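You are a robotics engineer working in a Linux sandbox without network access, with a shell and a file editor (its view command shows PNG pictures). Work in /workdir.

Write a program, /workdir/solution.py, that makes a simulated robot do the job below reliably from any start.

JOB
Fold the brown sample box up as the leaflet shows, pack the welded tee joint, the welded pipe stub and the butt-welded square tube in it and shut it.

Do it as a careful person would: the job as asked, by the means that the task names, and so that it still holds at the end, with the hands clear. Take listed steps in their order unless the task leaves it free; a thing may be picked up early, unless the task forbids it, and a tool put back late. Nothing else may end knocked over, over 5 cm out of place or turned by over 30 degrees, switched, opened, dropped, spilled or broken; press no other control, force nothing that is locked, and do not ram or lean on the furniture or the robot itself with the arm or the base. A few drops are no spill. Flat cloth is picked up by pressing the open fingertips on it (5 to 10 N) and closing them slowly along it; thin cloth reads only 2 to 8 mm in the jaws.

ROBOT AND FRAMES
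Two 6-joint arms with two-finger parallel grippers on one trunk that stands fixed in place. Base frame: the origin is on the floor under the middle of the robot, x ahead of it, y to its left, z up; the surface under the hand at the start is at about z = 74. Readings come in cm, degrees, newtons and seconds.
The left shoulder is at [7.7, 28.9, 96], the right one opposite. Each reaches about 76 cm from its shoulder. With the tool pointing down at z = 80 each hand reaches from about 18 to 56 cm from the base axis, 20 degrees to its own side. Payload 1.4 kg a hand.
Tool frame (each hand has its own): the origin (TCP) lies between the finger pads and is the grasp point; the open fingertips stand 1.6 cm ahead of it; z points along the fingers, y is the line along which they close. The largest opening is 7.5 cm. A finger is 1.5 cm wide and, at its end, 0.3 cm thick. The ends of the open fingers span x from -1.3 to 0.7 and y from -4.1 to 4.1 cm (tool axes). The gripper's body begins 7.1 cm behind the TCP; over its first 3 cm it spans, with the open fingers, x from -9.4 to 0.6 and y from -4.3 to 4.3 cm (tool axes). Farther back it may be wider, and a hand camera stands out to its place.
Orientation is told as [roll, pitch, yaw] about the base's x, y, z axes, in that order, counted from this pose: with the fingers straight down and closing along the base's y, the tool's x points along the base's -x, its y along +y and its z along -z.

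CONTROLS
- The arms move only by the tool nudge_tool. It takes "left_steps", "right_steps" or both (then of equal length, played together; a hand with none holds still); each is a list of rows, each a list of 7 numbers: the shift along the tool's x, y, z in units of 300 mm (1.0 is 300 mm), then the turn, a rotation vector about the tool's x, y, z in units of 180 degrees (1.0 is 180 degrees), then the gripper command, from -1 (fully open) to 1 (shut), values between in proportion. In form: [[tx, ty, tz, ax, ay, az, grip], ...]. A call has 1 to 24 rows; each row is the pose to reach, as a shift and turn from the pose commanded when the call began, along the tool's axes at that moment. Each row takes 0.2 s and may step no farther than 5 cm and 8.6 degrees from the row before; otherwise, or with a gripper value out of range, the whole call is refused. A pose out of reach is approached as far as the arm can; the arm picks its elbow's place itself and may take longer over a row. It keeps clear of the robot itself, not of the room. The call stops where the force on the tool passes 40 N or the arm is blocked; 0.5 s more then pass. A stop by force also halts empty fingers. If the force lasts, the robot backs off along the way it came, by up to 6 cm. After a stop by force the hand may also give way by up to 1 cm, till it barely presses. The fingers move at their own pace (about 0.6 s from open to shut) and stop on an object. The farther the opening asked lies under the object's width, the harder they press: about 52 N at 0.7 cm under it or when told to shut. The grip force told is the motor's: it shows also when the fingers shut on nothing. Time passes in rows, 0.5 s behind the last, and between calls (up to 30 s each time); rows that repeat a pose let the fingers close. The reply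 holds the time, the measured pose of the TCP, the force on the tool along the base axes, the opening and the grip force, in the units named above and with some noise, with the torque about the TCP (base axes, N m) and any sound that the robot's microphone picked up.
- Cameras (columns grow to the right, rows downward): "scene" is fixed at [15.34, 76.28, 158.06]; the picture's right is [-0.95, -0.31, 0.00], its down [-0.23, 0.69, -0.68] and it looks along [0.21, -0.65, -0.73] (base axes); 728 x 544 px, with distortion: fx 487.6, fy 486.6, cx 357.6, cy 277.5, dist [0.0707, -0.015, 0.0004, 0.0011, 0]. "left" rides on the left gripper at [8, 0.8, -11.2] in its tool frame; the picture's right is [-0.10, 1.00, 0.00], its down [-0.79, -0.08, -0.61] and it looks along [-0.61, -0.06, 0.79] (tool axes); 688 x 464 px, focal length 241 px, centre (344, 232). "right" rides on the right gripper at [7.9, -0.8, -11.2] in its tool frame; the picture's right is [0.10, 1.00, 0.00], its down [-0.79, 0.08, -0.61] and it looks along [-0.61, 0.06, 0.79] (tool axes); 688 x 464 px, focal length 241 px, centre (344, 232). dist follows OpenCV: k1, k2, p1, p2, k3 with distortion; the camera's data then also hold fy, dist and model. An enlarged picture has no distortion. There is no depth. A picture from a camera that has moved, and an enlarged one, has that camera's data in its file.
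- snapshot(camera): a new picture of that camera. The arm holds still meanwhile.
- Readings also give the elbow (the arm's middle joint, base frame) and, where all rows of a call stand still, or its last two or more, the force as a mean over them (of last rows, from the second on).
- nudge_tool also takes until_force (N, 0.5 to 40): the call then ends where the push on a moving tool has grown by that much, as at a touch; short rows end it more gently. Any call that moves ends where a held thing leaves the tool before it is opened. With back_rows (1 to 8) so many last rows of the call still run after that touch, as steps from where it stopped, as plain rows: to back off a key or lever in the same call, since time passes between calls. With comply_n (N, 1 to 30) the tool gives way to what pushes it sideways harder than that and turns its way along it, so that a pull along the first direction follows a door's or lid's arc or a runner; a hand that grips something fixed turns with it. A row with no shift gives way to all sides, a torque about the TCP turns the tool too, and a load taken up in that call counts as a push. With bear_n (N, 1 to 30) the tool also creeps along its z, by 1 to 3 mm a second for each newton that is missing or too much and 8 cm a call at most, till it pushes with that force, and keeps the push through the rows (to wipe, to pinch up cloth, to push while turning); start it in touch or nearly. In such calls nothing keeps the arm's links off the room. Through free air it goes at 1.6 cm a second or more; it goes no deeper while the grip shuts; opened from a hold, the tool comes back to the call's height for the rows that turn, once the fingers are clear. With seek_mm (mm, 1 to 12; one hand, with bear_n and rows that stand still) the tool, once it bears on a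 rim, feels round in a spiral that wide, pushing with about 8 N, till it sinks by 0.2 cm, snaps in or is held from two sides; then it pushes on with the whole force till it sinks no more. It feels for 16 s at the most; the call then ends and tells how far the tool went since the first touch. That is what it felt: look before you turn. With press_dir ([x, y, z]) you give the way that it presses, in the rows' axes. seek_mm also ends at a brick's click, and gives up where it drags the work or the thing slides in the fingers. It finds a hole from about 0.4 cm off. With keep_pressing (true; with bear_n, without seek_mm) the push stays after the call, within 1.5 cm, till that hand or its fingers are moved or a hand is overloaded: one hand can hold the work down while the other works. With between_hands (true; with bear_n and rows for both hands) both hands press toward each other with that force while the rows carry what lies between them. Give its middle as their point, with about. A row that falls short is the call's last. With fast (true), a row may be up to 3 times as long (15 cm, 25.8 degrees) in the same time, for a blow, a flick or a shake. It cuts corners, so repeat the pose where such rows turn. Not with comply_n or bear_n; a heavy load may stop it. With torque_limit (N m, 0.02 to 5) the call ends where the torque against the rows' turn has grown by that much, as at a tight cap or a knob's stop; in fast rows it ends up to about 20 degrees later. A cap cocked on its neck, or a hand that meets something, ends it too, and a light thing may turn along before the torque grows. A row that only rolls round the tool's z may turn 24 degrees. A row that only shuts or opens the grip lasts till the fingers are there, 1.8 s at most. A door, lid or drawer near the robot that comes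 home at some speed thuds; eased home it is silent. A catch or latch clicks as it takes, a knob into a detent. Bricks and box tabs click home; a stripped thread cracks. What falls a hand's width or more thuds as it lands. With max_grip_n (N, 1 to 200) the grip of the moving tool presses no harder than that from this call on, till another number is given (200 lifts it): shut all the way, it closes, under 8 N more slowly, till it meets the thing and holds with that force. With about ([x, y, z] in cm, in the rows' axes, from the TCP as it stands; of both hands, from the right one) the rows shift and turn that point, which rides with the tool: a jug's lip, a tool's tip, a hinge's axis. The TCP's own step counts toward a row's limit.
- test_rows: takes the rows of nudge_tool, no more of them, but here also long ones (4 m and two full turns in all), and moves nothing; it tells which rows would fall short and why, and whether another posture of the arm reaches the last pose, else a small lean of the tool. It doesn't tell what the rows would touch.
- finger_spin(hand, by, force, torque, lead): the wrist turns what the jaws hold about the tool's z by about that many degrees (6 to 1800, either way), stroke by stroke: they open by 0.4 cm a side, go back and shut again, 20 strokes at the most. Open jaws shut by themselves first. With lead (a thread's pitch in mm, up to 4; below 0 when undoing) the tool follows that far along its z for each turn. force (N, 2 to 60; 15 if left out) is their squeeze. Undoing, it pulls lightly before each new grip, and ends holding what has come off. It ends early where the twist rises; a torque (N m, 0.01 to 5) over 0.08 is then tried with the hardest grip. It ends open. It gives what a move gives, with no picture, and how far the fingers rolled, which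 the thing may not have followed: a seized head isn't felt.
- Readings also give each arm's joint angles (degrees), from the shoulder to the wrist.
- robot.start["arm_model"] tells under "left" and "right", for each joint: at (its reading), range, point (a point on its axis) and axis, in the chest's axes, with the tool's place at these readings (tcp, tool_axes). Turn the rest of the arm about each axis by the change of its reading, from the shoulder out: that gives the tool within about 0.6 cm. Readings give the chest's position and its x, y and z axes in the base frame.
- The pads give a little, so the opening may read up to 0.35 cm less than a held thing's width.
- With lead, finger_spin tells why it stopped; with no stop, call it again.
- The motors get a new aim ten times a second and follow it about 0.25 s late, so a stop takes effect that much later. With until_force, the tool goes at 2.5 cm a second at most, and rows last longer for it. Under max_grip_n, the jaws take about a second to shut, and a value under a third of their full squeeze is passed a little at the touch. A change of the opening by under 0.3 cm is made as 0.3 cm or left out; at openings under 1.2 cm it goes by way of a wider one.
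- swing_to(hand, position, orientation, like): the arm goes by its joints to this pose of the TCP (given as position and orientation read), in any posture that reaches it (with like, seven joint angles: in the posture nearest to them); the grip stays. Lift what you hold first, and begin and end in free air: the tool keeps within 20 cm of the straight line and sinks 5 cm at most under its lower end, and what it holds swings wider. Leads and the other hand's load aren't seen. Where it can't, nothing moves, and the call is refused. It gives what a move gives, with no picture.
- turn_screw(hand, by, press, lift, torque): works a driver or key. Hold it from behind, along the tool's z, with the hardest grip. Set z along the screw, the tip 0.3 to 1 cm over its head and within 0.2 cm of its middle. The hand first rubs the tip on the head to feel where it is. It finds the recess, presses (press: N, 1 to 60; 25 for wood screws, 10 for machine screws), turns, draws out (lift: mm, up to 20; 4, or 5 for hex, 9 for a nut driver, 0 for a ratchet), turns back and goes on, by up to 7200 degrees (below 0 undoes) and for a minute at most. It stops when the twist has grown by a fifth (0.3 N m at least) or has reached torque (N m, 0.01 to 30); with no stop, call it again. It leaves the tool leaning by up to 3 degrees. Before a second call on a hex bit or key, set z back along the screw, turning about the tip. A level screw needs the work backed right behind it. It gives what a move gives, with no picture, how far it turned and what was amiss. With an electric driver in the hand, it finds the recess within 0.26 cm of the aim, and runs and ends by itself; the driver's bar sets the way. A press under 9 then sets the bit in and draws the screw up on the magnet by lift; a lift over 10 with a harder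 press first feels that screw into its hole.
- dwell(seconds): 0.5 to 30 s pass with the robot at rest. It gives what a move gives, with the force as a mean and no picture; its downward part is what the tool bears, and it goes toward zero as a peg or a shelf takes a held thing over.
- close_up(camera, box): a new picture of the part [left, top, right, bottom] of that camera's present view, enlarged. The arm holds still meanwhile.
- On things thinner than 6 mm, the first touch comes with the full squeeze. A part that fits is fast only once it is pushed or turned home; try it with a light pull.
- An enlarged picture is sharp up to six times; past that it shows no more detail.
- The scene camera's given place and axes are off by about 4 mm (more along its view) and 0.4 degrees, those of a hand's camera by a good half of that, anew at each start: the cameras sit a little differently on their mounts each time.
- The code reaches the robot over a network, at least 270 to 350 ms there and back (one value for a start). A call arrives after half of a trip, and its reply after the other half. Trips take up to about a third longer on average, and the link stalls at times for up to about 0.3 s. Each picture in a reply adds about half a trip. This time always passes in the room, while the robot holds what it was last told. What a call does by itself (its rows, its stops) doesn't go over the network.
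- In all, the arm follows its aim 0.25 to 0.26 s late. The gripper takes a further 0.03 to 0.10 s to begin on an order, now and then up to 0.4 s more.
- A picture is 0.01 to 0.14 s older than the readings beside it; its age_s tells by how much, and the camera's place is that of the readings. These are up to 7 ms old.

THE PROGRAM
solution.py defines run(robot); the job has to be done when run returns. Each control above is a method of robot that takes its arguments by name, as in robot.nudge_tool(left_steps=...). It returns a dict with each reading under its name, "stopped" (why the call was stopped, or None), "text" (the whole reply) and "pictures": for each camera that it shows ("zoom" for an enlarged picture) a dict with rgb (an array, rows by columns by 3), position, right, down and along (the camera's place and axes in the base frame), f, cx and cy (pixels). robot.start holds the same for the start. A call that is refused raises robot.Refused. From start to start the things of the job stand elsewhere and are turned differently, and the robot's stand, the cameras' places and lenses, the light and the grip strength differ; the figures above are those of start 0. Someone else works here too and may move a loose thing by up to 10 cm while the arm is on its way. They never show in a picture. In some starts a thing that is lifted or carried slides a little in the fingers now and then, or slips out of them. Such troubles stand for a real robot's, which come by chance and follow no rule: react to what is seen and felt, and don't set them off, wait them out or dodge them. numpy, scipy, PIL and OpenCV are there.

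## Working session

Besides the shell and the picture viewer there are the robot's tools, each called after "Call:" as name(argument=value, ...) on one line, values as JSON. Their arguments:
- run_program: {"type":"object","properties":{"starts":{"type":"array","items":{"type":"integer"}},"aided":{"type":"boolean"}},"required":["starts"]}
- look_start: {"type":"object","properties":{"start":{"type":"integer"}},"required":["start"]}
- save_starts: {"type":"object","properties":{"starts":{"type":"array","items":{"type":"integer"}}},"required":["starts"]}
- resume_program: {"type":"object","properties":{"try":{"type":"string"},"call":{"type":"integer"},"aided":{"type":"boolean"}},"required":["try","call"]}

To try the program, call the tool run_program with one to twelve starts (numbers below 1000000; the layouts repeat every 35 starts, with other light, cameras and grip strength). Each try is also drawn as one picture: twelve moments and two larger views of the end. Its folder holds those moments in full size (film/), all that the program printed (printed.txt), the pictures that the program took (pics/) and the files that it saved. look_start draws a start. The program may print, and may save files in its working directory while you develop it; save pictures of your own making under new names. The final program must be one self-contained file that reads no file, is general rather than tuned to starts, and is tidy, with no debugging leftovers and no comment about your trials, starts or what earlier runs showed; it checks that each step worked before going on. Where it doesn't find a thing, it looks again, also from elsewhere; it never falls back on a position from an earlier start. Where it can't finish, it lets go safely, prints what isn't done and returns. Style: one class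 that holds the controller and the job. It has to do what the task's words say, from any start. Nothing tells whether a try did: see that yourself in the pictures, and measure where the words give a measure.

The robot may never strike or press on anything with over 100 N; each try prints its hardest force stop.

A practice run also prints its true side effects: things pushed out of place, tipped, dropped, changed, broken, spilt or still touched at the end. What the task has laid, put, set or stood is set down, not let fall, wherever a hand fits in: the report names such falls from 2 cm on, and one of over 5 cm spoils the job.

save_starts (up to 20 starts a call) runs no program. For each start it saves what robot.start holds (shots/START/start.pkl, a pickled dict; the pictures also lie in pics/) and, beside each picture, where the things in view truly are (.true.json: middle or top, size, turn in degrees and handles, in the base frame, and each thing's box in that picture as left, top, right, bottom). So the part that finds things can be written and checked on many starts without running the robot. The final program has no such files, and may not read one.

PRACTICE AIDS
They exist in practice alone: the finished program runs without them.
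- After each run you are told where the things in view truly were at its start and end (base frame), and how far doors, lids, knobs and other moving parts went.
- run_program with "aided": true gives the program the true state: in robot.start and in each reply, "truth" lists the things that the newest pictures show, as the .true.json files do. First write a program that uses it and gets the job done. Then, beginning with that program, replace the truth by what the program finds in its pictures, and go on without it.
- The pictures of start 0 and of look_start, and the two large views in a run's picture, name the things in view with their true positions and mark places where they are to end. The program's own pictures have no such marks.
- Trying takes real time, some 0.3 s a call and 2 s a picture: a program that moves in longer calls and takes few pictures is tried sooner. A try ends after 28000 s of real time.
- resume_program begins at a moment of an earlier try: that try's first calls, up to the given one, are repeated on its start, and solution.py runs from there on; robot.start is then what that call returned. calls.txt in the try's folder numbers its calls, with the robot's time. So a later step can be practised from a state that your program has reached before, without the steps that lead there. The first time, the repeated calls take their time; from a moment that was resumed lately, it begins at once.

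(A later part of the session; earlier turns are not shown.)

Call:
run_program(starts=[108,115,129,134])

```text
start 108: the program ran to its end; ended at 1388 s after 548 calls; force stops 0; side effects: none; picture: runs/107_start108/film.png
truly, at the start (base frame, cm): brown sample box middle [45.4, 25.4, 74.1], turned 3.0 degrees; welded tee joint middle [39.1, -3.7, 75.3], turned 15.0 degrees; brown sample box inside top [45.4, 25.6, 74.3], turned 3.0 degrees; welded pipe stub middle [27.7, -14.8, 75.3], turned -42.0 degrees; butt-welded square tube middle [49.7, -12.2, 75.2], turned 101.0 degrees; brown sample box left side middle [32.6, 24.8, 74.1], turned to 0.0 degrees (shut 90.0, open 0.0); brown sample box left front ear middle [33.2, 13.5, 74.1], turned to -0.0 degrees (shut 90.0, open 0.0); brown sample box left back ear middle [32.0, 36.0, 74.1], turned to 0.0 degrees (shut 90.0, open 0.0); brown sample box front wall middle [46.0, 14.1, 74.1], turned to -0.0 degrees (shut 90.0, open 0.0); brown sample box wall top middle [46.2, 11.2, 74.1], turned to -0.0 degrees (shut 90.0, open 0.0); brown sample box inner wall middle [46.3, 8.2, 74.1], turned to -0.0 degrees (shut 90.0, open 0.0); brown sample box back wall middle [44.8, 36.8, 74.1], turned to -0.0 degrees (shut 90.0, open 0.0); brown sample box right side middle [58.2, 26.1, 74.1], turned to 0.0 degrees (shut 90.0, open 0.0); brown sample box left lid wing middle [32.4, 47.2, 74.1], turned to 0.0 degrees (shut 90.0, open 0.0); brown sample box right front ear middle [58.8, 14.9, 74.1], turned to -0.0 degrees (shut 90.0, open 0.0); brown sample box lid middle [44.2, 47.5, 74.1], turned to 0.0 degrees (shut 90.0, open 0.0)
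truly, at the end (base frame, cm): brown sample box middle [36.8, 11.5, 74.1], turned -8.0 degrees; brown sample box wall top middle [35.6, 3.2, 79.4], turned to 93.6 degrees (shut 90.0, open 0.0)
truly, parts that move: brown sample box left side turns from 90 (shut) to 0 (open) degrees: 0 at the start, 0 to 140 on the way, 89.6 at the end; brown sample box left front ear turns from 90 (shut) to 0 (open) degrees: -0 at the start, -8.6 to 151.6 on the way, 89.6 at the end; brown sample box left back ear turns from 90 (shut) to 0 (open) degrees: 0 at the start, -8.6 to 156.4 on the way, 92.6 at the end; brown sample box front wall turns from 90 (shut) to 0 (open) degrees: -0 at the start, -0.1 to 90.5 on the way, 89.5 at the end; brown sample box wall top turns from 90 (shut) to 0 (open) degrees: -0 at the start, -0.1 to 96.9 on the way, 93.6 at the end; brown sample box inner wall turns from 90 (shut) to 0 (open) degrees: -0 at the start, -0.4 to 112.2 on the way, 85.6 at the end; brown sample box back wall turns from 90 (shut) to 0 (open) degrees: -0 at the start, -0.3 to 90.5 on the way, 90.5 at the end; brown sample box right side turns from 90 (shut) to 0 (open) degrees: 0 at the start, 0 to 145.1 on the way, 89.6 at the end
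FW=90 WT=89 IW=91 BW=36 LF=76 LS=89 LFE=90 LBE=93 LLW=96 RS=89 RFE=90 RBE=94 RLW=91 |36.8,12.2,-8.2
[488] placed  tee joint seen T: 
[488] choose  6.0 [36.84 12.19 -8.23]
[488] chose  right (-1, 24) None 6.0
[491] hover w7.51 g0 F[ 2  1 -1] pipe stub (90, 24, 0) [-0.42 -0.11] 0.0 0.95 T: 
[495] taken w2.92 g55 F[1 1 1] [ 0.07 -0.05  0.18] T: 
[503] put w2.92 g55 F[0 2 5] [-0.09 -0.06  0.43] T: 
[506] placed  pipe stub seen T: 
MARK pack the samples call 506 t 1263.1
[506] choose  7.9 [36.84 12.19 -8.22]
[506] chose  left (0, -1, 22) 0 7.9
[513] held w7.47 g0 F[-2  0 10] T: 
[518] lid w7.47 g0 F[0 0 0] tips [ 0.1 20.1 11. ] [ 0.1 27.6 10.6] z[ 0.38 -0.05 -0.92] T: 
[519] lid w7.47 g0 F[5 3 0] tips [-0.  18.3 10.8] [-0.1 25.8 10.3] z[ 0.37 -0.06 -0.93] T: 
[520] lid w7.47 g0 F[-4  2 -2] tips [-0.   1.1 19.2] [ 0.   8.6 19. ] z[ 0.37 -0.02 -0.93] T: 
[521] lid w7.47 g0 F[3 1 0] tips [-0.2 -3.9 20. ] [-0.1  3.3 18. ] z[ 0.36 -0.25 -0.9 ] T: 
[523] looked  T: ~FW=90 WT=89 IW=91 BW=92 L=21 LF=76 LS=89 LFE=90 LBE=91 LLW=96 RS=89 RFE=90 RBE=91 RLW=91 |36.8,11.9,-8.0
MARK over call 523 t 1300.3
[524] lid w7.47 g0 F[ 3 -1  0] tips [-0.3 -2.3 22.8] [-0.4  3.5 18. ] z[ 0.36 -0.6  -0.72] T: 
[525] lid w7.18 g0 F[-5  0  0] tips [-0.5 -1.4 20.9] [-0.5  4.  16.2] z[ 0.36 -0.61 -0.71] T: 
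[526] lid w6.59 g0 F[0 0 0] tips [-0.5 -1.  19.9] [-0.6  4.3 15.9] z[ 0.35 -0.56 -0.75] T: 
[527] lid w5.99 g1 F[ 4 -2  1] tips [-0.5 -0.9 19. ] [-0.7  4.1 15.8] z[ 0.35 -0.5  -0.79] T: 
[528] lid w5.14 g1 F[-1  1 -1] tips [-0.6 -0.6 18.2] [-0.7  4.  15.8] z[ 0.35 -0.44 -0.83] T: 
[529] lid w4.07 g4 F[-4 -1  2] tips [-0.6  0.4 17.5] [-0.6  4.1 15.9] z[ 0.35 -0.37 -0.86] T: 
STOPPED 530 stopped in row 3 (left hand): the held thing left the tool; the comman
[533] lid w3.89 g5 F[ 2 -2  3] tips [-0.6 -3.5 13.5] [-0.6  0.3 13.5] z[ 0.35 -0.   -0.94] T: 
[534] lid w3.89 g5 F[-5  4  2] tips [-0.6 -5.2  9.7] [-0.6 -1.5 10.8] z[ 0.35  0.26 -0.9 ] T: 
[535] lid w3.89 g6 F[-3  4  4] tips [-0.7 -5.8  5.4] [-0.7 -2.5  7.5] z[ 0.35  0.5  -0.79] T: 
[536] lid w4.85 g1 F[ 1 -2  1] tips [-0.6 -7.7  6.1] [-0.6 -2.9  6.7] z[ 0.34  0.11 -0.93] T: 
[537] lid w7.47 g0 F[-2  2  1] tips [ -0.7 -10.5   6.6] [-0.7 -3.   6.1] z[ 0.34 -0.06 -0.94] T: 
[538] lid w7.44 g0 F[ 2 -3 11] tips [ -0.9 -10.5   6.6] [-1.  -3.1  5.6] z[ 0.35 -0.13 -0.93] T: 
[543] end  T: ~FW=90 WT=89 IW=91 BW=88 L=91 LF=88 LS=89 LFE=90 LBE=91 LLW=92 RS=89 RFE=90 RBE=91 RLW=92 |36.7,11.7,-7.5
MARK shut the lid call 543 t 1369.1
[548] END  T:

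start 115: the program ran to its end; ended at 1618 s after 677 calls; force stops 2, the hardest at 40 N; side effects: none; picture: runs/107_start115/film.png
truly, at the start (base frame, cm): brown sample box middle [51.1, 27.8, 74.1], turned 23.0 degrees; welded tee joint middle [34.3, 1.6, 75.3], turned 12.0 degrees; brown sample box inside top [51.0, 27.9, 74.3], turned 23.0 degrees; welded pipe stub middle [50.4, -2.6, 75.3], turned 61.0 degrees; butt-welded square tube middle [58.5, -12.6, 75.2], turned 23.0 degrees; brown sample box left back ear middle [34.9, 33.2, 74.1], turned to 0.0 degrees (shut 90.0, open 0.0); brown sample box left side middle [39.3, 22.8, 74.1], turned to 0.0 degrees (shut 90.0, open 0.0); brown sample box back wall middle [46.7, 38.2, 74.1], turned to -0.0 degrees (shut 90.0, open 0.0); brown sample box left lid wing middle [31.6, 44.0, 74.1], turned to 0.0 degrees (shut 90.0, open 0.0); brown sample box left front ear middle [43.6, 12.5, 74.1], turned to -0.0 degrees (shut 90.0, open 0.0); brown sample box lid middle [42.6, 48.2, 74.1], turned to 0.0 degrees (shut 90.0, open 0.0); brown sample box front wall middle [55.5, 17.3, 74.1], turned to -0.0 degrees (shut 90.0, open 0.0); brown sample box wall top middle [56.6, 14.6, 74.1], turned to -0.0 degrees (shut 90.0, open 0.0); brown sample box inner wall middle [57.8, 11.9, 74.1], turned to -0.0 degrees (shut 90.0, open 0.0); brown sample box right back ear middle [58.6, 43.1, 74.1], turned to 0.0 degrees (shut 90.0, open 0.0); brown sample box right side middle [62.9, 32.7, 74.1], turned to 0.0 degrees (shut 90.0, open 0.0)
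truly, at the end (base frame, cm): brown sample box middle [37.9, 0.8, 74.1], turned -14.0 degrees; brown sample box wall top middle [35.9, -7.3, 79.5], turned to 89.2 degrees (shut 90.0, open 0.0); brown sample box front wall middle [35.8, -7.6, 76.8], turned to 89.5 degrees (shut 90.0, open 0.0); brown sample box left front ear middle [28.9, -5.6, 76.8], turned to 89.6 degrees (shut 90.0, open 0.0); brown sample box lid flap middle [36.1, -6.5, 77.5], turned to 88.1 degrees (shut 90.0, open 0.0); brown sample box inner wall middle [36.0, -6.9, 76.9], turned to 90.1 degrees (shut 90.0, open 0.0); brown sample box lid middle [38.0, 1.5, 79.6], turned to 91.5 degrees (shut 90.0, open 0.0); brown sample box left lid wing middle [28.6, 3.4, 77.5], turned to 90.8 degrees (shut 90.0, open 0.0)
truly, parts that move: brown sample box left back ear turns from 90 (shut) to 0 (open) degrees: 0 at the start, -8.9 to 155.6 on the way, 92.1 at the end; brown sample box left side turns from 90 (shut) to 0 (open) degrees: 0 at the start, 0 to 140.2 on the way, 89.5 at the end; brown sample box back wall turns from 90 (shut) to 0 (open) degrees: -0 at the start, -0.3 to 90.5 on the way, 87.6 at the end; brown sample box left lid wing turns from 90 (shut) to 0 (open) degrees: 0 at the start, 0 to 152.1 on the way, 90.8 at the end; brown sample box left front ear turns from 90 (shut) to 0 (open) degrees: -0 at the start, -8.7 to 151.9 on the way, 89.6 at the end; brown sample box lid turns from 90 (shut) to 0 (open) degrees: 0 at the start, -1 to 91.9 on the way, 91.5 at the end; brown sample box front wall turns from 90 (shut) to 0 (open) degrees: -0 at the start, -0.1 to 90.5 on the way, 89.5 at the end; brown sample box wall top turns from 90 (shut) to 0 (open) degrees: -0 at the start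, -0.1 to 97 on the way, 89.2 at the end
.8
[619] placed  square tube seen T: 
[619] choose  9.0 [ 37.59   1.21 -13.78]
[619] chose  right (-1, 0) None 9.0
[621] hover w7.50 g0 F[0 0 0] tee joint (0, 0, 0) [ 0.25 -0.37] 1.8 0.88 T: 
[625] taken w0.42 g52 F[1 1 0] [-0.01 -0.01  0.11] T: 
[632] put w0.42 g52 F[1 2 4] [0.02 0.1  0.32] T: 
[635] placed  tee joint seen T: 
MARK pack the samples call 635 t 1495.8
[635] choose  7.9 [ 37.59   1.22 -13.8 ]
[635] chose  left (0, -1, 22) 2 7.9
[642] held w7.50 g0 F[ 0  2 11] T: 
[647] lid w7.46 g0 F[2 1 2] tips [ 0.2 20.9 10.6] [ 0.1 28.4 10. ] z[ 0.38 -0.07 -0.92] T: ~FW=90 WT=89 IW=91 BW=35 LF=77 LS=91 LFE=90 LBE=95 LLW=96 RS=89 RFE=90 RBE=93 RLW=88 |37.6,1.2,-13.8
[648] lid w7.46 g0 F[2 0 1] tips [ 0.1 18.8 10.5] [ 0.1 26.2  9.7] z[ 0.37 -0.1  -0.92] T: 
[649] lid w7.46 g0 F[-2  2 -1] tips [ 0.2  1.4 19.4] [ 0.2  8.9 19.3] z[ 0.38 -0.02 -0.92] T: 
[650] lid w7.46 g1 F[ 1  1 -1] tips [ 0.1 -3.7 20.3] [ 0.1  3.5 18.3] z[ 0.37 -0.25 -0.9 ] T: 
[652] looked  T: ~FW=90 WT=89 IW=91 BW=94 L=17 LF=77 LS=91 LFE=90 LBE=91 LLW=96 RS=89 RFE=90 RBE=91 RLW=88 |37.5,0.9,-13.8
MARK over call 652 t 1532.2
[653] lid w7.46 g0 F[1 0 0] tips [-0.2 -2.3 22.9] [-0.2  3.5 18.1] z[ 0.36 -0.6  -0.72] T: 
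[654] lid w7.16 g0 F[0 1 0] tips [-0.4 -0.8 20.9] [-0.5  4.6 16.2] z[ 0.36 -0.61 -0.71] T: 
[655] lid w6.57 g0 F[-2  0  1] tips [-0.6 -0.8 19.8] [-0.7  4.5 15.8] z[ 0.35 -0.56 -0.75] T: 
[656] lid w6.01 g0 F[-2  1  1] tips [-0.6 -0.6 19.1] [-0.7  4.5 15.9] z[ 0.34 -0.5  -0.8 ] T: 
[657] lid w4.87 g1 F[-4  1  2] tips [-0.6  0.1 18. ] [-0.7  4.4 15.8] z[ 0.34 -0.43 -0.84] T: 
STOPPED 658 stopped in row 2 (left hand): the held thing left the tool; the comman
[659] lid w3.76 g4 F[0 2 5] tips [-0.7  0.9 17.3] [-0.7  4.4 16. ] z[ 0.35 -0.34 -0.88] T: 
[662] lid w3.76 g4 F[-6  5  3] tips [-0.6 -2.8 13.7] [-0.6  0.9 13.8] z[ 0.35  0.02 -0.94] T: 
[663] lid w3.78 g5 F[ 2 -4  5] tips [-0.7 -4.8 10.1] [-0.6 -1.2 11.2] z[ 0.35  0.27 -0.89] T: 
[664] lid w3.82 g8 F[-3  5  4] tips [-0.7 -5.6  6. ] [-0.6 -2.4  8.1] z[ 0.35  0.51 -0.78] T: 
[665] lid w5.08 g14 F[-1 -3  5] tips [-0.7 -7.2  7. ] [-0.6 -2.2  7.8] z[ 0.37  0.14 -0.92] T: 
[666] lid w7.50 g0 F[ 1 -3  1] tips [ -0.8 -10.5   6.2] [-0.8 -3.   5.8] z[ 0.34 -0.05 -0.94] T: 
[667] lid w7.48 g0 F[-1  1 14] tips [ -0.8 -10.4   6.5] [-0.9 -3.   5.5] z[ 0.35 -0.12 -0.93] T: 
[672] end  T: ~FW=90 WT=89 IW=91 BW=90 L=88 LF=88 LS=91 LFE=90 LBE=91 LLW=92 RS=89 RFE=90 RBE=91 RLW=92 |37.6,0.9,-13.7
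MARK shut the lid call 672 t 1599.9
[677] END  T:

start 129: the program ran to its end; ended at 1399 s after 567 calls; force stops 2, the hardest at 40 N; side effects: none; picture: runs/107_start129/film.png
truly, at the start (base frame, cm): brown sample box middle [39.5, 25.9, 74.1], turned 36.0 degrees; welded tee joint middle [26.4, -4.6, 75.3], turned -80.0 degrees; brown sample box inside top [39.4, 26.0, 74.3], turned 36.0 degrees; welded pipe stub middle [44.4, -5.4, 75.3], turned 114.0 degrees; butt-welded square tube middle [48.2, -15.1, 75.2], turned 86.0 degrees; brown sample box left side middle [29.1, 18.3, 74.1], turned to 0.0 degrees (shut 90.0, open 0.0); brown sample box left front ear middle [35.8, 9.2, 74.1], turned to -0.0 degrees (shut 90.0, open 0.0); brown sample box front wall middle [46.2, 16.8, 74.1], turned to -0.0 degrees (shut 90.0, open 0.0); brown sample box wall top middle [47.9, 14.3, 74.1], turned to -0.0 degrees (shut 90.0, open 0.0); brown sample box inner wall middle [49.7, 12.0, 74.1], turned to -0.0 degrees (shut 90.0, open 0.0); brown sample box left back ear middle [22.5, 27.4, 74.1], turned to 0.0 degrees (shut 90.0, open 0.0); brown sample box back wall middle [32.8, 35.0, 74.1], turned to -0.0 degrees (shut 90.0, open 0.0); brown sample box right side middle [49.8, 33.5, 74.1], turned to 0.0 degrees (shut 90.0, open 0.0); brown sample box right front ear middle [56.4, 24.4, 74.1], turned to -0.0 degrees (shut 90.0, open 0.0); brown sample box right back ear middle [43.1, 42.5, 74.1], turned to 0.0 degrees (shut 90.0, open 0.0); brown sample box left lid wing middle [16.7, 37.0, 74.1], turned to 0.0 degrees (shut 90.0, open 0.0)
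truly, at the end (base frame, cm): brown sample box middle [31.8, 3.7, 74.1], turned -8.0 degrees; brown sample box inside top [31.8, 3.9, 74.3], turned -8.0 degrees; brown sample box wall top middle [30.6, -4.6, 79.4], turned to 93.3 degrees (shut 90.0, open 0.0); brown sample box front wall middle [30.5, -4.9, 76.8], turned to 89.5 degrees (shut 90.0, open 0.0); brown sample box lid flap middle [30.7, -3.7, 77.2], turned to 87.4 degrees (shut 90.0, open 0.0); brown sample box inner wall middle [30.7, -4.2, 76.8], turned to 86.0 degrees (shut 90.0, open 0.0); brown sample box lid middle [31.9, 4.4, 79.4], turned to 92.4 degrees (shut 90.0, open 0.0)
truly, parts that move: brown sample box left side turns from 90 (shut) to 0 (open) degrees: 0 at the start, 0 to 146 on the way, 89.6 at the end; brown sample box left front ear turns from 90 (shut) to 0 (open) degrees: -0 at the start, -23 to 151.3 on the way, 89.6 at the end; brown sample box front wall turns from 90 (shut) to 0 (open) degrees: -0 at the start, -0.1 to 90.5 on the way, 89.5 at the end; brown sample box wall top turns from 90 (shut) to 0 (open) degrees: -0 at the start, -0.1 to 97.4 on the way, 93.3 at the end; brown sample box inner wall turns from 90 (shut) to 0 (open) degrees: -0 at the start, -0.2 to 112.2 on the way, 86 at the end; brown sample box left back ear turns from 90 (shut) to 0 (open) degrees: 0 at the start, -23.3 to 155.4 on the way, 92 at the end; brown sample box back wall turns from 90 (shut) to 0 (open) degrees: -0 at the start, -0.4 to 90.5 on the way, 90.5 at the end; brown sample box right side turns from 90 (shut) to 0 (open) degrees: 0 at the start, 0 to 139.2 on the way, 89.6 at the end
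|31.9,4.5,-7.5
[508] choose  8.77 [31.87  4.5  -7.5 ]
[508] chose  right (-1, 0) None 8.77
[512] hover w7.50 g0 F[1 0 1] square tube (180, 0, 0) [-0.   -0.28] 1.2 0.89 T: 
[516] taken w2.40 g56 F[1 0 1] [ 0.13 -0.03  0.06] T: 
[523] put w2.38 g57 F[-6 -7  4] [-0.11  0.14  0.04] T: 
[526] placed  square tube seen T: 
MARK pack the samples call 526 t 1277.2
[526] choose  6.89 [31.88  4.48 -7.49]
[526] chose  left (-3, -1, 22) 0 6.89
[533] held w7.49 g0 F[ 2 -1  9] T: ~FW=90 WT=89 IW=91 BW=36 LF=77 LS=89 LFE=90 LBE=98 LLW=97 RS=89 RFE=90 RBE=94 RLW=91 |31.9,4.4,-7.5
[538] lid w7.50 g0 F[-1  1  1] tips [ 3.1 19.9 11. ] [ 3.1 27.4 10.7] z[ 0.38 -0.04 -0.93] T: ~FW=90 WT=89 IW=91 BW=36 LF=77 LS=89 LFE=90 LBE=97 LLW=97 RS=89 RFE=90 RBE=94 RLW=91 |31.9,4.4,-7.5
[539] lid w7.50 g0 F[1 3 0] tips [ 3.  18.1 11. ] [ 3.1 25.5 10.6] z[ 0.37 -0.05 -0.93] T: 
[540] lid w7.50 g0 F[-1  3  0] tips [ 2.8  0.9 19.2] [ 2.9  8.4 19. ] z[ 0.38 -0.04 -0.92] T: 
[541] lid w7.50 g0 F[1 2 2] tips [ 2.8 -4.  20.2] [ 2.9  3.2 18.2] z[ 0.36 -0.26 -0.9 ] T: 
[543] looked  T: ~FW=90 WT=89 IW=91 BW=94 L=18 LF=77 LS=89 LFE=90 LBE=91 LLW=97 RS=89 RFE=90 RBE=91 RLW=91 |31.9,4.1,-8.1
MARK over call 543 t 1313.0
[544] lid w7.50 g0 F[ 4 -1  3] tips [ 2.6 -2.4 22.7] [ 2.6  3.3 17.9] z[ 0.35 -0.6  -0.71] T: 
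[545] lid w7.20 g0 F[0 0 2] tips [ 2.3 -1.4 21. ] [ 2.3  4.1 16.3] z[ 0.35 -0.61 -0.71] T: 
[546] lid w6.59 g1 F[-1  1  0] tips [ 2.2 -1.  19.7] [ 2.1  4.2 15.7] z[ 0.35 -0.56 -0.75] T: 
[547] lid w5.92 g0 F[1 0 2] tips [ 2.2 -0.8 19. ] [ 2.1  4.2 15.8] z[ 0.34 -0.5  -0.79] T: 
[548] lid w5.25 g1 F[-2  1  3] tips [ 2.2 -0.6 18.2] [ 2.2  4.1 15.8] z[ 0.34 -0.44 -0.83] T: 
[549] lid w3.89 g3 F[ 3 -2  5] tips [ 2.2  0.2 17.6] [ 2.2  3.7 16.1] z[ 0.34 -0.37 -0.86] T: 
[552] lid w3.87 g2 F[-3  5  0] tips [ 2.2 -3.8 13.5] [ 2.3  0.1 13.4] z[ 0.35 -0.02 -0.94] T: 
[553] lid w3.87 g2 F[0 1 2] tips [ 2.2 -5.5  9.7] [ 2.3 -1.8 10.7] z[ 0.36  0.24 -0.9 ] T: 
[554] lid w3.90 g4 F[-3  6  2] tips [ 2.1 -6.3  5.4] [ 2.2 -2.9  7.4] z[ 0.35  0.49 -0.8 ] T: 
[555] lid w4.80 g0 F[ 1 -1  0] tips [ 2.2 -7.9  6.1] [ 2.2 -3.2  6.6] z[ 0.35  0.1  -0.93] T: 
[556] lid w7.50 g0 F[-2  2  2] tips [  2.1 -10.7   6.6] [ 2.2 -3.2  6.1] z[ 0.35 -0.06 -0.94] T: 
[557] lid w7.49 g0 F[ 2 -3 14] tips [  2.  -10.6   6.4] [ 2.  -3.2  5.4] z[ 0.35 -0.14 -0.93] T: 
[562] end  T: ~FW=90 WT=89 IW=91 BW=90 L=88 LF=88 LS=89 LFE=90 LBE=91 LLW=92 RS=89 RFE=90 RBE=91 RLW=92 |31.8,4.0,-8.2
MARK shut the lid call 562 t 1380.1
[567] END  T:

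start 134: the program ran to its end; ended at 1516 s after 573 calls; force stops 0; side effects: none; picture: runs/107_start134/film.png
truly, at the start (base frame, cm): brown sample box middle [41.8, 4.2, 74.1], turned 25.0 degrees; welded tee joint middle [33.0, -28.8, 75.3], turned -169.0 degrees; brown sample box inside top [41.7, 4.4, 74.3], turned 25.0 degrees; welded pipe stub middle [36.0, -20.3, 75.3], turned 166.0 degrees; butt-welded square tube middle [28.7, -19.2, 75.2], turned -78.0 degrees; brown sample box left back ear middle [25.4, 8.9, 74.1], turned to 0.0 degrees (shut 90.0, open 0.0); brown sample box left side middle [30.2, -1.3, 74.1], turned to 0.0 degrees (shut 90.0, open 0.0); brown sample box back wall middle [36.9, 14.5, 74.1], turned to -0.0 degrees (shut 90.0, open 0.0); brown sample box left lid wing middle [21.5, 19.5, 74.1], turned to 0.0 degrees (shut 90.0, open 0.0); brown sample box left front ear middle [35.0, -11.4, 74.1], turned to -0.0 degrees (shut 90.0, open 0.0); brown sample box lid middle [32.3, 24.2, 74.1], turned to -0.0 degrees (shut 90.0, open 0.0); brown sample box front wall middle [46.6, -6.0, 74.1], turned to -0.0 degrees (shut 90.0, open 0.0); brown sample box wall top middle [47.9, -8.7, 74.1], turned to -0.0 degrees (shut 90.0, open 0.0); brown sample box inner wall middle [49.2, -11.4, 74.1], turned to -0.0 degrees (shut 90.0, open 0.0); brown sample box right back ear middle [48.5, 19.9, 74.1], turned to 0.0 degrees (shut 90.0, open 0.0); brown sample box right side middle [53.4, 9.7, 74.1], turned to 0.0 degrees (shut 90.0, open 0.0)
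truly, at the end (base frame, cm): brown sample box middle [37.6, 6.9, 74.1], turned -21.0 degrees; brown sample box wall top middle [34.6, -0.9, 79.4], turned to 90.7 degrees (shut 90.0, open 0.0); brown sample box front wall middle [34.5, -1.2, 76.8], turned to 89.5 degrees (shut 90.0, open 0.0); brown sample box lid flap middle [34.9, -0.1, 77.4], turned to 87.9 degrees (shut 90.0, open 0.0); brown sample box inner wall middle [34.7, -0.6, 76.8], turned to 88.5 degrees (shut 90.0, open 0.0); brown sample box left front ear middle [27.8, 1.6, 76.8], turned to 89.6 degrees (shut 90.0, open 0.0)
truly, parts that move: brown sample box left back ear turns from 90 (shut) to 0 (open) degrees: 0 at the start, -9 to 156.1 on the way, 92.2 at the end; brown sample box left side turns from 90 (shut) to 0 (open) degrees: 0 at the start, 0 to 140.3 on the way, 89.5 at the end; brown sample box back wall turns from 90 (shut) to 0 (open) degrees: -0 at the start, -0.6 to 90.5 on the way, 90.5 at the end; brown sample box left lid wing turns from 90 (shut) to 0 (open) degrees: 0 at the start, 0 to 157.6 on the way, 93.4 at the end; brown sample box left front ear turns from 90 (shut) to 0 (open) degrees: -0 at the start, -8.8 to 151.7 on the way, 89.6 at the end; brown sample box lid turns from 90 (shut) to 0 (open) degrees: -0 at the start, -1.3 to 91.9 on the way, 91.7 at the end; brown sample box front wall turns from 90 (shut) to 0 (open) degrees: -0 at the start, -0.1 to 90.5 on the way, 89.5 at the end; brown sample box wall top turns from 90 (shut) to 0 (open) degrees: -0 at the start, -0 to 97.1 on the way, 90.7 at the end
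T: 
[516] choose  7.5 [ 37.56   7.21 -20.98]
[516] chose  right (-1, 12) None 7.5
[518] hover w7.48 g0 F[ 1  0 -1] tee joint (0, 12, 0) [0.18 0.1 ] -2.4 0.86 T: 
[522] taken w0.42 g58 F[0 0 1] [ 0.22 -0.07  0.07] T: 
[529] put w0.42 g58 F[2 2 4] [ 0.01 -0.09  0.17] T: ~FW=90 WT=89 IW=91 BW=37 L=-2 LF=74 LS=88 LFE=90 LBE=94 LLW=97 RS=89 RFE=90 RBE=89 RLW=90 |37.6,7.2,-21.0
[532] placed  tee joint seen T: 
MARK pack the samples call 532 t 1391.9
[532] choose  7.9 [ 37.56   7.21 -20.98]
[532] chose  left (0, -1, 22) 0 7.9
[539] held w7.48 g0 F[ 0  0 11] T: ~FW=89 WT=89 IW=91 BW=37 L=-2 LF=74 LS=88 LFE=90 LBE=94 LLW=97 RS=89 RFE=90 RBE=89 RLW=90 |37.6,7.2,-21.0
[544] lid w7.50 g0 F[1 1 1] tips [-0.1 20.5 10.8] [-0.1 28.  10.3] z[ 0.38 -0.05 -0.92] T: 
[545] lid w7.50 g0 F[4 0 1] tips [-0.2 18.4 10.7] [-0.1 25.8 10.1] z[ 0.37 -0.07 -0.93] T: 
[546] lid w7.50 g0 F[-1  2 -1] tips [-0.2  1.4 19.2] [-0.1  8.9 19. ] z[ 0.38 -0.02 -0.93] T: 
[547] lid w7.50 g0 F[0 2 1] tips [-0.2 -4.  19.9] [-0.2  3.2 17.9] z[ 0.36 -0.26 -0.9 ] T: 
[549] looked  T: ~FW=89 WT=89 IW=91 BW=93 L=22 LF=74 LS=88 LFE=90 LBE=91 LLW=97 RS=89 RFE=90 RBE=91 RLW=90 |37.5,7.2,-21.0
MARK over call 549 t 1428.8
[550] lid w7.50 g0 F[ 2  2 -2] tips [-0.4 -2.6 22.8] [-0.4  3.1 18. ] z[ 0.36 -0.6  -0.71] T: 
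[551] lid w7.20 g0 F[0 0 3] tips [-0.6 -1.5 20.8] [-0.7  3.9 16. ] z[ 0.35 -0.61 -0.71] T: 
[552] lid w6.60 g0 F[1 1 1] tips [-0.7 -1.2 19.8] [-0.8  4.  15.7] z[ 0.35 -0.57 -0.74] T: 
[553] lid w6.04 g0 F[ 2 -1  3] tips [-0.7 -1.1 18.9] [-0.8  4.  15.6] z[ 0.34 -0.51 -0.79] T: 
[554] lid w5.20 g1 F[ 2 -2  3] tips [-0.7 -0.7 18.2] [-0.8  3.9 15.7] z[ 0.34 -0.44 -0.83] T: 
[555] lid w4.06 g7 F[-3  1  3] tips [-0.7 -0.  17.5] [-0.7  3.7 15.9] z[ 0.34 -0.37 -0.86] T: 
[558] lid w3.82 g6 F[-1 -1  4] tips [-0.7 -3.2 13.6] [-0.7  0.7 13.6] z[ 0.35  0.01 -0.94] T: 
[559] lid w3.82 g6 F[-3  3  4] tips [-0.7 -5.  10. ] [-0.7 -1.3 11.1] z[ 0.36  0.26 -0.89] T: 
[560] lid w3.84 g7 F[-4  7  5] tips [-0.8 -5.8  5.7] [-0.7 -2.6  7.9] z[ 0.36  0.51 -0.79] T: 
[561] lid w4.86 g17 F[-1 -1  8] tips [-0.8 -6.9  7.4] [-0.7 -2.1  8.2] z[ 0.36  0.16 -0.92] T: 
[562] lid w7.50 g0 F[-3  3  0] tips [ -0.9 -10.6   6.6] [-0.9 -3.2  6.1] z[ 0.34 -0.06 -0.94] T: 
[563] lid w7.48 g0 F[ 0 -2 13] tips [ -0.9 -10.5   6.7] [-0.9 -3.1  5.6] z[ 0.34 -0.13 -0.93] T: 
[568] end  T: ~FW=89 WT=89 IW=91 BW=86 L=92 LF=88 LS=88 LFE=90 LBE=91 LLW=92 RS=89 RFE=90 RBE=91 RLW=92 |37.4,6.8,-20.8
MARK shut the lid call 568 t 1497.1
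[573] END  T:
```

```bash
cd /workdir && python3 - <<'E'
import cv2,numpy as np,glob
ims=[]
for r in ['106_start107','106_start113','107_start108','107_start115','107_start129','107_start134']:
    f=sorted(glob.glob(f'runs/{r}/ov_*.png'))[-1]; n=int(f[-7:-4])
    z=sorted(glob.glob(f'runs/{r}/pics/*_zoom.png'))[-1]; a=cv2.imread(z); a=cv2.resize(a,(500,375))
    ims.append(cv2.putText(a,r,(4,20),0,.7,(0,255,255),2))
cv2.imwrite('/tmp/a.png',np.vstack([np.hstack(ims[:3]),np.hstack(ims[3:])]))
E
for r in 108 115 129 134; do echo == $r; grep -v "^\[" runs/107_start$r/printed.txt | cut -c1-150; grep -E "placed|unlatched" runs/107_start$r/printed.txt | cut -c1-60; done
```

```text
== 108
MARK move the samples aside call 49 t 84.5
MARK fold the sides up call 138 t 350.0
MARK fold in the front ears call 177 t 460.2
MARK fold in the back ears call 204 t 568.9
MARK held call 245 t 649.5
MARK raised call 258 t 673.4
MARK rolled call 272 t 698.4
NOTE 275 heard: click, click
MARK roll the front wall call 290 t 735.5
MARK fold up the lid wings call 388 t 992.7
MARK fold up the lid flap call 412 t 1048.2
MARK raise the back wall call 455 t 1167.0
MARK pack the samples call 506 t 1263.1
MARK over call 523 t 1300.3
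STOPPED 530 stopped in row 3 (left hand): the held thing left the tool; the comman
MARK shut the lid call 543 t 1369.1
[21] placed  pipe stub seen T: 
[35] placed  tee joint seen T: 
[49] placed  square tube seen T: 
[472] placed  square tube seen T: 
[488] placed  tee joint seen T: 
[506] placed  pipe stub seen T: 
== 115
WARN call 36 gap 38.9 joint 29 plat 0.1
WARN call 38 gap 37.9 joint 10 plat 0.1
MARK move the samples aside call 51 t 87.4
STOPPED 158 stopped in row 3 (left hand): the force on the tool passed its limit a
fold the sides up: the left side was missed
STOPPED 175 stopped in row 6 (left hand): the held thing left the tool; the comman
fold the sides up: the left side was missed
STOPPED 202 stopped in row 3 (left hand): the force on the tool passed its limit a
fold the sides up: the left side was missed
MARK fold the sides up call 245 t 550.9
MARK fold in the front ears call 284 t 652.8
MARK fold in the back ears call 310 t 759.5
MARK held call 351 t 839.3
MARK raised call 365 t 863.2
MARK rolled call 380 t 889.1
NOTE 393 heard: click, click
MARK roll the front wall call 400 t 929.9
MARK fold up the lid wings call 499 t 1191.3
MARK fold up the lid flap call 523 t 1247.4
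MARK raise the back wall call 569 t 1370.8
MARK pack the samples call 635 t 1495.8
MARK over call 652 t 1532.2
STOPPED 658 stopped in row 2 (left hand): the held thing left the tool; the comman
MARK shut the lid call 672 t 1599.9
[21] placed  tee joint seen T: 
[37] placed  pipe stub seen T: 
[51] placed  square tube seen T: 
[388] unlatched  FW=87 WT=63 IW=120 LS=98 LFE=90 LBE=92 RS=8
[601] placed  pipe stub seen T: 
[619] placed  square tube seen T: 
[635] placed  tee joint seen T: 
== 129
MARK move the samples aside call 51 t 92.7
MARK fold the sides up call 111 t 271.4
MARK fold in the front ears call 160 t 390.6
MARK fold in the back ears call 186 t 498.8
MARK held call 218 t 564.6
MARK raised call 231 t 587.8
MARK rolled call 245 t 612.4
NOTE 248 heard: click, click
MARK roll the front wall call 263 t 649.5
STOPPED 346 stopped in row 5 (left hand): the force on the tool passed its limit a
fold up the lid wings: the left lid wing was missed
STOPPED 361 stopped in row 6 (left hand): the force on the tool passed its limit a
fold up the lid wings: the left lid wing was missed
MARK fold up the lid wings call 394 t 973.5
MARK fold up the lid flap call 418 t 1028.9
MARK raise the back wall call 461 t 1148.1
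MARK pack the samples call 526 t 1277.2
MARK over call 543 t 1313.0
MARK shut the lid call 562 t 1380.1
[23] placed  tee joint seen T: 
[37] placed  pipe stub seen T: 
[51] placed  square tube seen T: 
[479] placed  pipe stub seen T: 
[495] placed  tee joint seen T: 
[526] placed  square tube seen T: 
== 134
MARK move the samples aside call 7 t 11.8
MARK fold the sides up call 86 t 233.2
MARK fold in the front ears call 129 t 362.8
MARK fold in the back ears call 157 t 479.6
MARK held call 178 t 529.3
MARK raised call 191 t 552.7
MARK rolled call 204 t 577.3
NOTE 207 heard: click, click
MARK roll the front wall call 222 t 615.2
STOPPED 259 stopped in row 15 (left hand): the held thing left the tool; the comma
MARK fold up the lid wings call 361 t 1001.7
MARK fold up the lid flap call 385 t 1060.1
MARK raise the back wall call 441 t 1209.7
pack the samples: the square tube is not where it was
pack the samples: the square tube is not where it was
pack the samples: the square tube is not where it was
pack the samples: the square tube is not where it was
MARK pack the samples call 532 t 1391.9
MARK over call 549 t 1428.8
MARK shut the lid call 568 t 1497.1
[498] placed  square tube seen T: 
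[516] placed  pipe stub seen T: 
[532] placed  tee joint seen T: 
```

View /tmp/a.png

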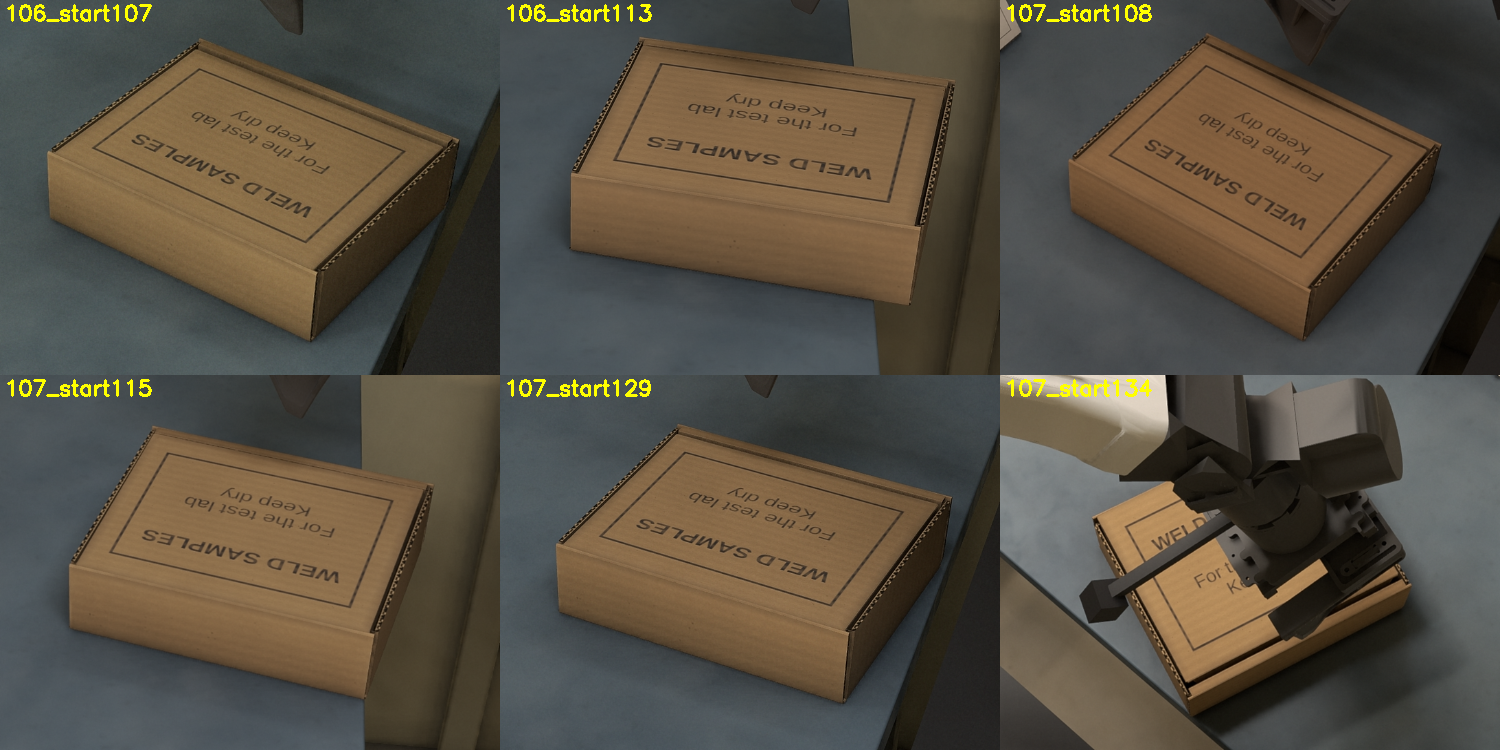

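```bash
cd /workdir && sed -n '/MARK move the samples/,/MARK fold the sides/p' runs/107_start115/printed.txt | cut -c1-130 | sed -n '12,80p'; echo; sed -n '/MARK roll the front/,/MARK fold up the lid wings/p' runs/107_start129/printed.txt | sed -E 's/(FW|WT|IW|LS|RS|LFE|RFE|LBE|RBE)=-?[0-9]+ //g' | cut -c1-110
```

```text
[90] broken  T: ~RS=6 |45.6,27.8,16.4
[95] closed w5.88 g14 F[ 2  1 16] T: 
[96] rolled w4.68 g0 F[ 0  0 10] T: 
[99] broken  T: ~RS=9 |45.4,27.8,16.4
[104] closed w5.90 g14 F[ 3  0 17] T: 
[105] rolled w4.64 g0 F[ 1  2 10] T: 
[108] broken  T: ~RS=11 |45.0,27.8,16.3
[113] closed w5.92 g15 F[ 5  1 17] T: 
[114] rolled w4.54 g0 F[2 1 8] T: 
[117] broken  T: ~RS=11 |44.4,27.7,16.0
[122] grabbed w0.23 g52 F[1 0 7] 0.98 T: 
[124] top w0.21 g52 F[1 0 5] T: 
[129] swung  T: ~RS=92 |44.7,27.3,16.5
[129] choose  2.48 [46.5 28.  35. ]
[135] pinched w0.21 g52 F[-2  1  0] T: 
[137] r w0.21 g52 F[3 0 1] [ 0.04  0.13 -0.1 ] 0.0 T: 
[141] slid  T: ~RS=92 |46.4,27.8,33.9
[141] choose  6.13 [46.36 27.77 33.89]
[141] chose  left ('left side', 0, 1, 120) None 6.13
[149] closed w6.17 g13 F[-4 -3 20] T: ~RS=91 |46.3,27.7,33.9
[150] rolled w4.98 g0 F[-2 -1  8] T: 
[153] broken  T: ~LS=14 RS=90 |46.4,27.7,33.9
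STOPPED 158 stopped in row 3 (left hand): the force on the tool passed its limit a
[158] grabbed w5.12 g0 F[2 0 0] 1.27 T: 
fold the sides up: the left side was missed
[163] resync w7.50 g0 F[-1  0 -1] T: 
[166] choose  5.35 [46.49 27.86 34.12]
[166] chose  left ('left side', -5, 1, 120) None 5.35
STOPPED 175 stopped in row 6 (left hand): the held thing left the tool; the comman
[176] grabbed w0.00 g40 F[0 1 0] 1.12 T: ~LS=12 RS=86 |46.5,27.8,34.1
fold the sides up: the left side was missed
[181] resync w7.48 g0 F[1 0 0] T: 
[184] choose  4.85 [47.56 29.03 34.66]
[184] chose  left ('left side', 0, 1, 120) None 4.85
[193] closed w6.45 g14 F[-4 -4 21] T: ~LS=10 RS=86 |47.5,29.0,34.7
[194] rolled w5.06 g3 F[-1 -4 10] T: 
[197] broken  T: ~LS=23 RS=86 |48.4,29.6,35.6
STOPPED 202 stopped in row 3 (left hand): the force on the tool passed its limit a
[202] grabbed w4.94 g0 F[1 0 1] 2.06 T: 
fold the sides up: the left side was missed
[207] resync w7.50 g0 F[ 0  0 -1] T: 
[210] choose  5.33 [48.58 29.78 35.97]
[210] chose  left ('left side', 5, 1, 120) None 5.33
[219] grabbed w0.71 g7 F[-1  0  1] 1.65 T: ~LS=18 RS=83 |48.6,29.8,35.9
[221] top w0.69 g6 F[-1  0  2] T: 
[226] swung  T: ~LS=56 RS=83 |48.9,30.1,36.0
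[233] over w1.34 g6 F[-1 -3 17] T: 
[236] pressed  T: ~LS=80 RS=83 |49.1,30.3,35.8
[242] over w1.43 g7 F[-2 -3 18] T: 
[245] pressed  T: ~LS=82 RS=83 |49.4,30.6,35.9
MARK fold the sides up call 245 t 550.9

MARK roll the front wall call 263 t 649.5
[263] choose  8.85 [36.22 13.44 -5.69]
[263] chose  left ('right lid wing', 1.5, 1, 120) None 8.85
[273] closed w5.14 g16 F[ 5  1 21] T: ~|36.2,13.5,-5.7
[274] rolled w4.03 g0 F[ 2 -1 11] T: 
[277] broken  T: ~RLW=12 |36.2,13.4,-5.4
[282] grabbed w0.30 g57 F[1 1 8] 0.94 T: 
[284] top w0.19 g57 F[-2 -1  7] T: 
[289] swung  T: ~RLW=62 |36.2,13.1,-5.3
[295] over w2.16 g0 F[ 2 -1 14] T: 
[298] pressed  T: ~RLW=88 |36.0,13.2,-4.9
[304] over w2.14 g0 F[ 2  0 16] T: 
[307] pressed  T: ~RLW=92 |35.8,13.1,-3.9
[307] choose  5.56 [37.5 13.  -7. ]
[313] pinched w0.21 g57 F[-1  0  1] T: 
[315] r w0.19 g57 F[-3  2  1] [ 0.26 -0.22  0.  ] 0.0 T: 
[319] slid  T: ~RLW=92 |37.1,13.2,-6.9
[319] choose  8.85 [37.12 13.23 -6.93]
[319] chose  left ('left lid wing', -1.5, -1, 120) None 8.85
[328] closed w5.23 g11 F[-4  1 19] T: 
[329] rolled w3.92 g0 F[-1  1 10] T: 
[332] broken  T: ~LLW=11 RLW=92 |37.2,13.3,-6.8
[337] closed w4.88 g14 F[-5  0 20] T: 
[338] rolled w4.16 g3 F[-1  2 10] T: 
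[341] broken  T: ~LLW=23 RLW=92 |37.3,13.2,-7.5
STOPPED 346 stopped in row 5 (left hand): the force on the tool passed its limit a
[346] grabbed w3.36 g4 F[-4  0  4] 1.81 T: 
fold up the lid wings: the left lid wing was missed
[351] choose  8.85 [37.27 13.22 -7.83]
[351] chose  left ('left lid wing', 1.5, -1, 120) None 8.85
[353] resync w7.50 g0 F[0 0 2] T: ~LLW=21 RLW=91 |37.3,13.2,-7.8
STOPPED 361 stopped in row 6 (left hand): the force on the tool passed its limit a
[361] grabbed w3.02 g2 F[-1 -1  2] 1.62 T: 
fold up the lid wings: the left lid wing was missed
[366] choose  8.39 [37.43 13.19 -8.09]
[366] chose  left ('left lid wing', -1.5, 1, 120) None 8.39
[370] resync w7.50 g0 F[0 0 0] T: ~LLW=21 RLW=92 |37.4,13.2,-8.1
[378] grabbed w0.42 g7 F[-1  1  2] 1.65 T: 
[380] top w0.21 g57 F[-3  1  2] T: 
[385] swung  T: ~LLW=59 RLW=91 |37.0,12.8,-8.6
[391] over w2.02 g0 F[-1  1 21] T: 
[394] pressed  T: ~LLW=98 RLW=91 |37.1,12.8,-8.4
MARK fold up the lid wings call 394 t 973.5
```

```bash
cd /workdir && sed -n '/MARK roll the front/,/MARK fold up the lid wings/p' runs/107_start134/printed.txt | sed -E 's/(FW|WT|IW|LS|RS|LFE|RFE|LBE|RBE)=-?[0-9]+ //g' | cut -c1-110; sed -n '/MARK raise the back/,/placed  square/p' runs/107_start134/printed.txt | sed -E 's/(FW|WT|IW|LS|RS|LFE|RFE|LBE|RBE)=-?[0-9]+ //g' | cut -c1-110; ls runs/107_start134/pics | grep png | awk -F_ '$1>440 && $1<495' | tr '\n' ' '
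```

```text
MARK roll the front wall call 222 t 615.2
[222] choose  8.85 [36.58  7.22 -4.19]
[222] chose  left ('right lid wing', 1.5, 1, 120) None 8.85
[232] closed w5.24 g15 F[ 6  0 21] T: ~|36.6,7.3,-4.2
[233] rolled w4.04 g0 F[ 3 -1  8] T: 
[236] broken  T: ~RLW=3 |36.6,7.3,-4.1
[241] closed w5.48 g16 F[ 6  1 21] T: 
[242] rolled w4.18 g0 F[5 0 7] T: 
[245] broken  T: ~RLW=11 |36.5,7.3,-3.5
[250] closed w5.20 g16 F[ 7  1 20] T: 
[251] rolled w4.08 g3 F[4 1 8] T: 
[254] broken  T: ~RLW=19 |36.0,7.2,-1.9
STOPPED 259 stopped in row 15 (left hand): the held thing left the tool; the comma
[260] grabbed w0.20 g55 F[0 1 3] 1.44 T: 
[262] top w0.20 g54 F[0 0 2] T: 
[267] swung  T: ~RLW=63 |35.5,7.2,-2.0
[273] over w2.18 g2 F[ 2 -2 12] T: 
[276] pressed  T: ~RLW=71 |35.0,7.0,-0.1
[282] over w2.20 g0 F[ 2  0 13] T: 
[285] pressed  T: ~RLW=84 |34.9,7.0,0.6
[285] choose  8.85 [34.95  7.02  0.62]
[285] chose  left ('right lid wing', -1.5, 1, 120) None 8.85
[290] pinched w0.20 g58 F[0 0 1] T: ~RLW=85 |35.0,7.0,0.6
[292] top w0.20 g58 F[-1  0  5] T: 
[297] swung  T: ~RLW=83 |34.9,7.0,0.3
[303] over w2.22 g0 F[ 0  1 16] T: 
[306] pressed  T: ~RLW=90 |34.9,7.0,0.8
[312] over w2.16 g0 F[ 1 -1 16] T: 
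[315] pressed  T: ~RLW=91 |34.7,6.9,1.7
[315] choose  4.77 [ 37.5   7.  -14. ]
[321] pinched w0.20 g58 F[0 0 0] T: ~RLW=90 |34.7,6.9,1.6
[323] r w0.20 g58 F[ 0 -2  1] [ 0.29  0.01 -0.01] 0.0 T: 
[327] slid  T: ~RLW=90 |37.1,6.9,-13.8
[327] choose  8.19 [ 37.06   6.86 -13.82]
[327] chose  left ('left lid wing', -1.5, -1, 120) None 8.19
[336] closed w5.20 g8 F[-4 -1 22] T: 
[337] rolled w4.24 g0 F[-1  1  8] T: 
[340] broken  T: ~LLW=13 RLW=90 |37.2,6.9,-14.3
[345] grabbed w0.24 g20 F[-1  1  2] 0.99 T: 
[347] top w0.24 g20 F[-1  0  2] T: 
[352] swung  T: ~LLW=63 RLW=90 |37.3,6.8,-14.9
[358] over w2.12 g0 F[-4  1 19] T: 
[361] pressed  T: ~LLW=96 RLW=90 |37.4,6.8,-14.9
MARK fold up the lid wings call 361 t 1001.7
MARK raise the back wall call 441 t 1209.7
[441] choose  6.98 [ 37.53   7.12 -21.07]
[441] chose  right (-1, 12) None 6.98
pack the samples: the square tube is not where it was
[452] stock  T: ~BW=38 L=-2 LF=74 LLW=97 RLW=90 |37.6,7.2,-21.0
[452] choose  7.08 [ 37.56   7.16 -21.01]
[452] chose  right (-1, 12) None 7.08
pack the samples: the square tube is not where it was
[462] stock  T: ~BW=37 L=-2 LF=74 LLW=97 RLW=90 |37.6,7.2,-21.0
[462] choose  7.13 [ 37.55   7.18 -21.01]
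[462] chose  right (-1, 12) None 7.13
pack the samples: the square tube is not where it was
[472] stock  T: ~BW=37 L=-2 LF=74 LLW=97 RLW=90 |37.5,7.2,-21.0
[472] choose  7.16 [ 37.55   7.19 -21.01]
[472] chose  right (-1, 12) None 7.16
pack the samples: the square tube is not where it was
[482] stock  T: ~BW=37 L=-2 LF=74 LLW=97 RLW=90 |37.6,7.2,-21.0
[482] choose  7.2 [ 37.55   7.2  -21.  ]
[482] chose  right (-1, 12) None 7.2
[484] hover w7.48 g0 F[ 0 -2  0] square tube (0, 12, 0) [-0.25 -0.01] -0.0 0.97 T: 
[488] taken w2.40 g58 F[0 0 1] [-0.09  0.06 -0.02] T: 
[495] put w2.40 g58 F[-8 -6  3] [ 0.02 -0.   -0.16] T: ~BW=37 L=-2 LF=74 LLW=97 RLW=90 |37.5,7.2,-21.0
[498] placed  square tube seen T: 
444_zoom.png 445_left.png 449_zoom.png 450_right.png 456_zoom.png 457_left.png 466_zoom.png 467_left.png 472_zoom.png 473_right.png 480_zoom.png 481_left.png 491_zoom.png 492_left.png 
```

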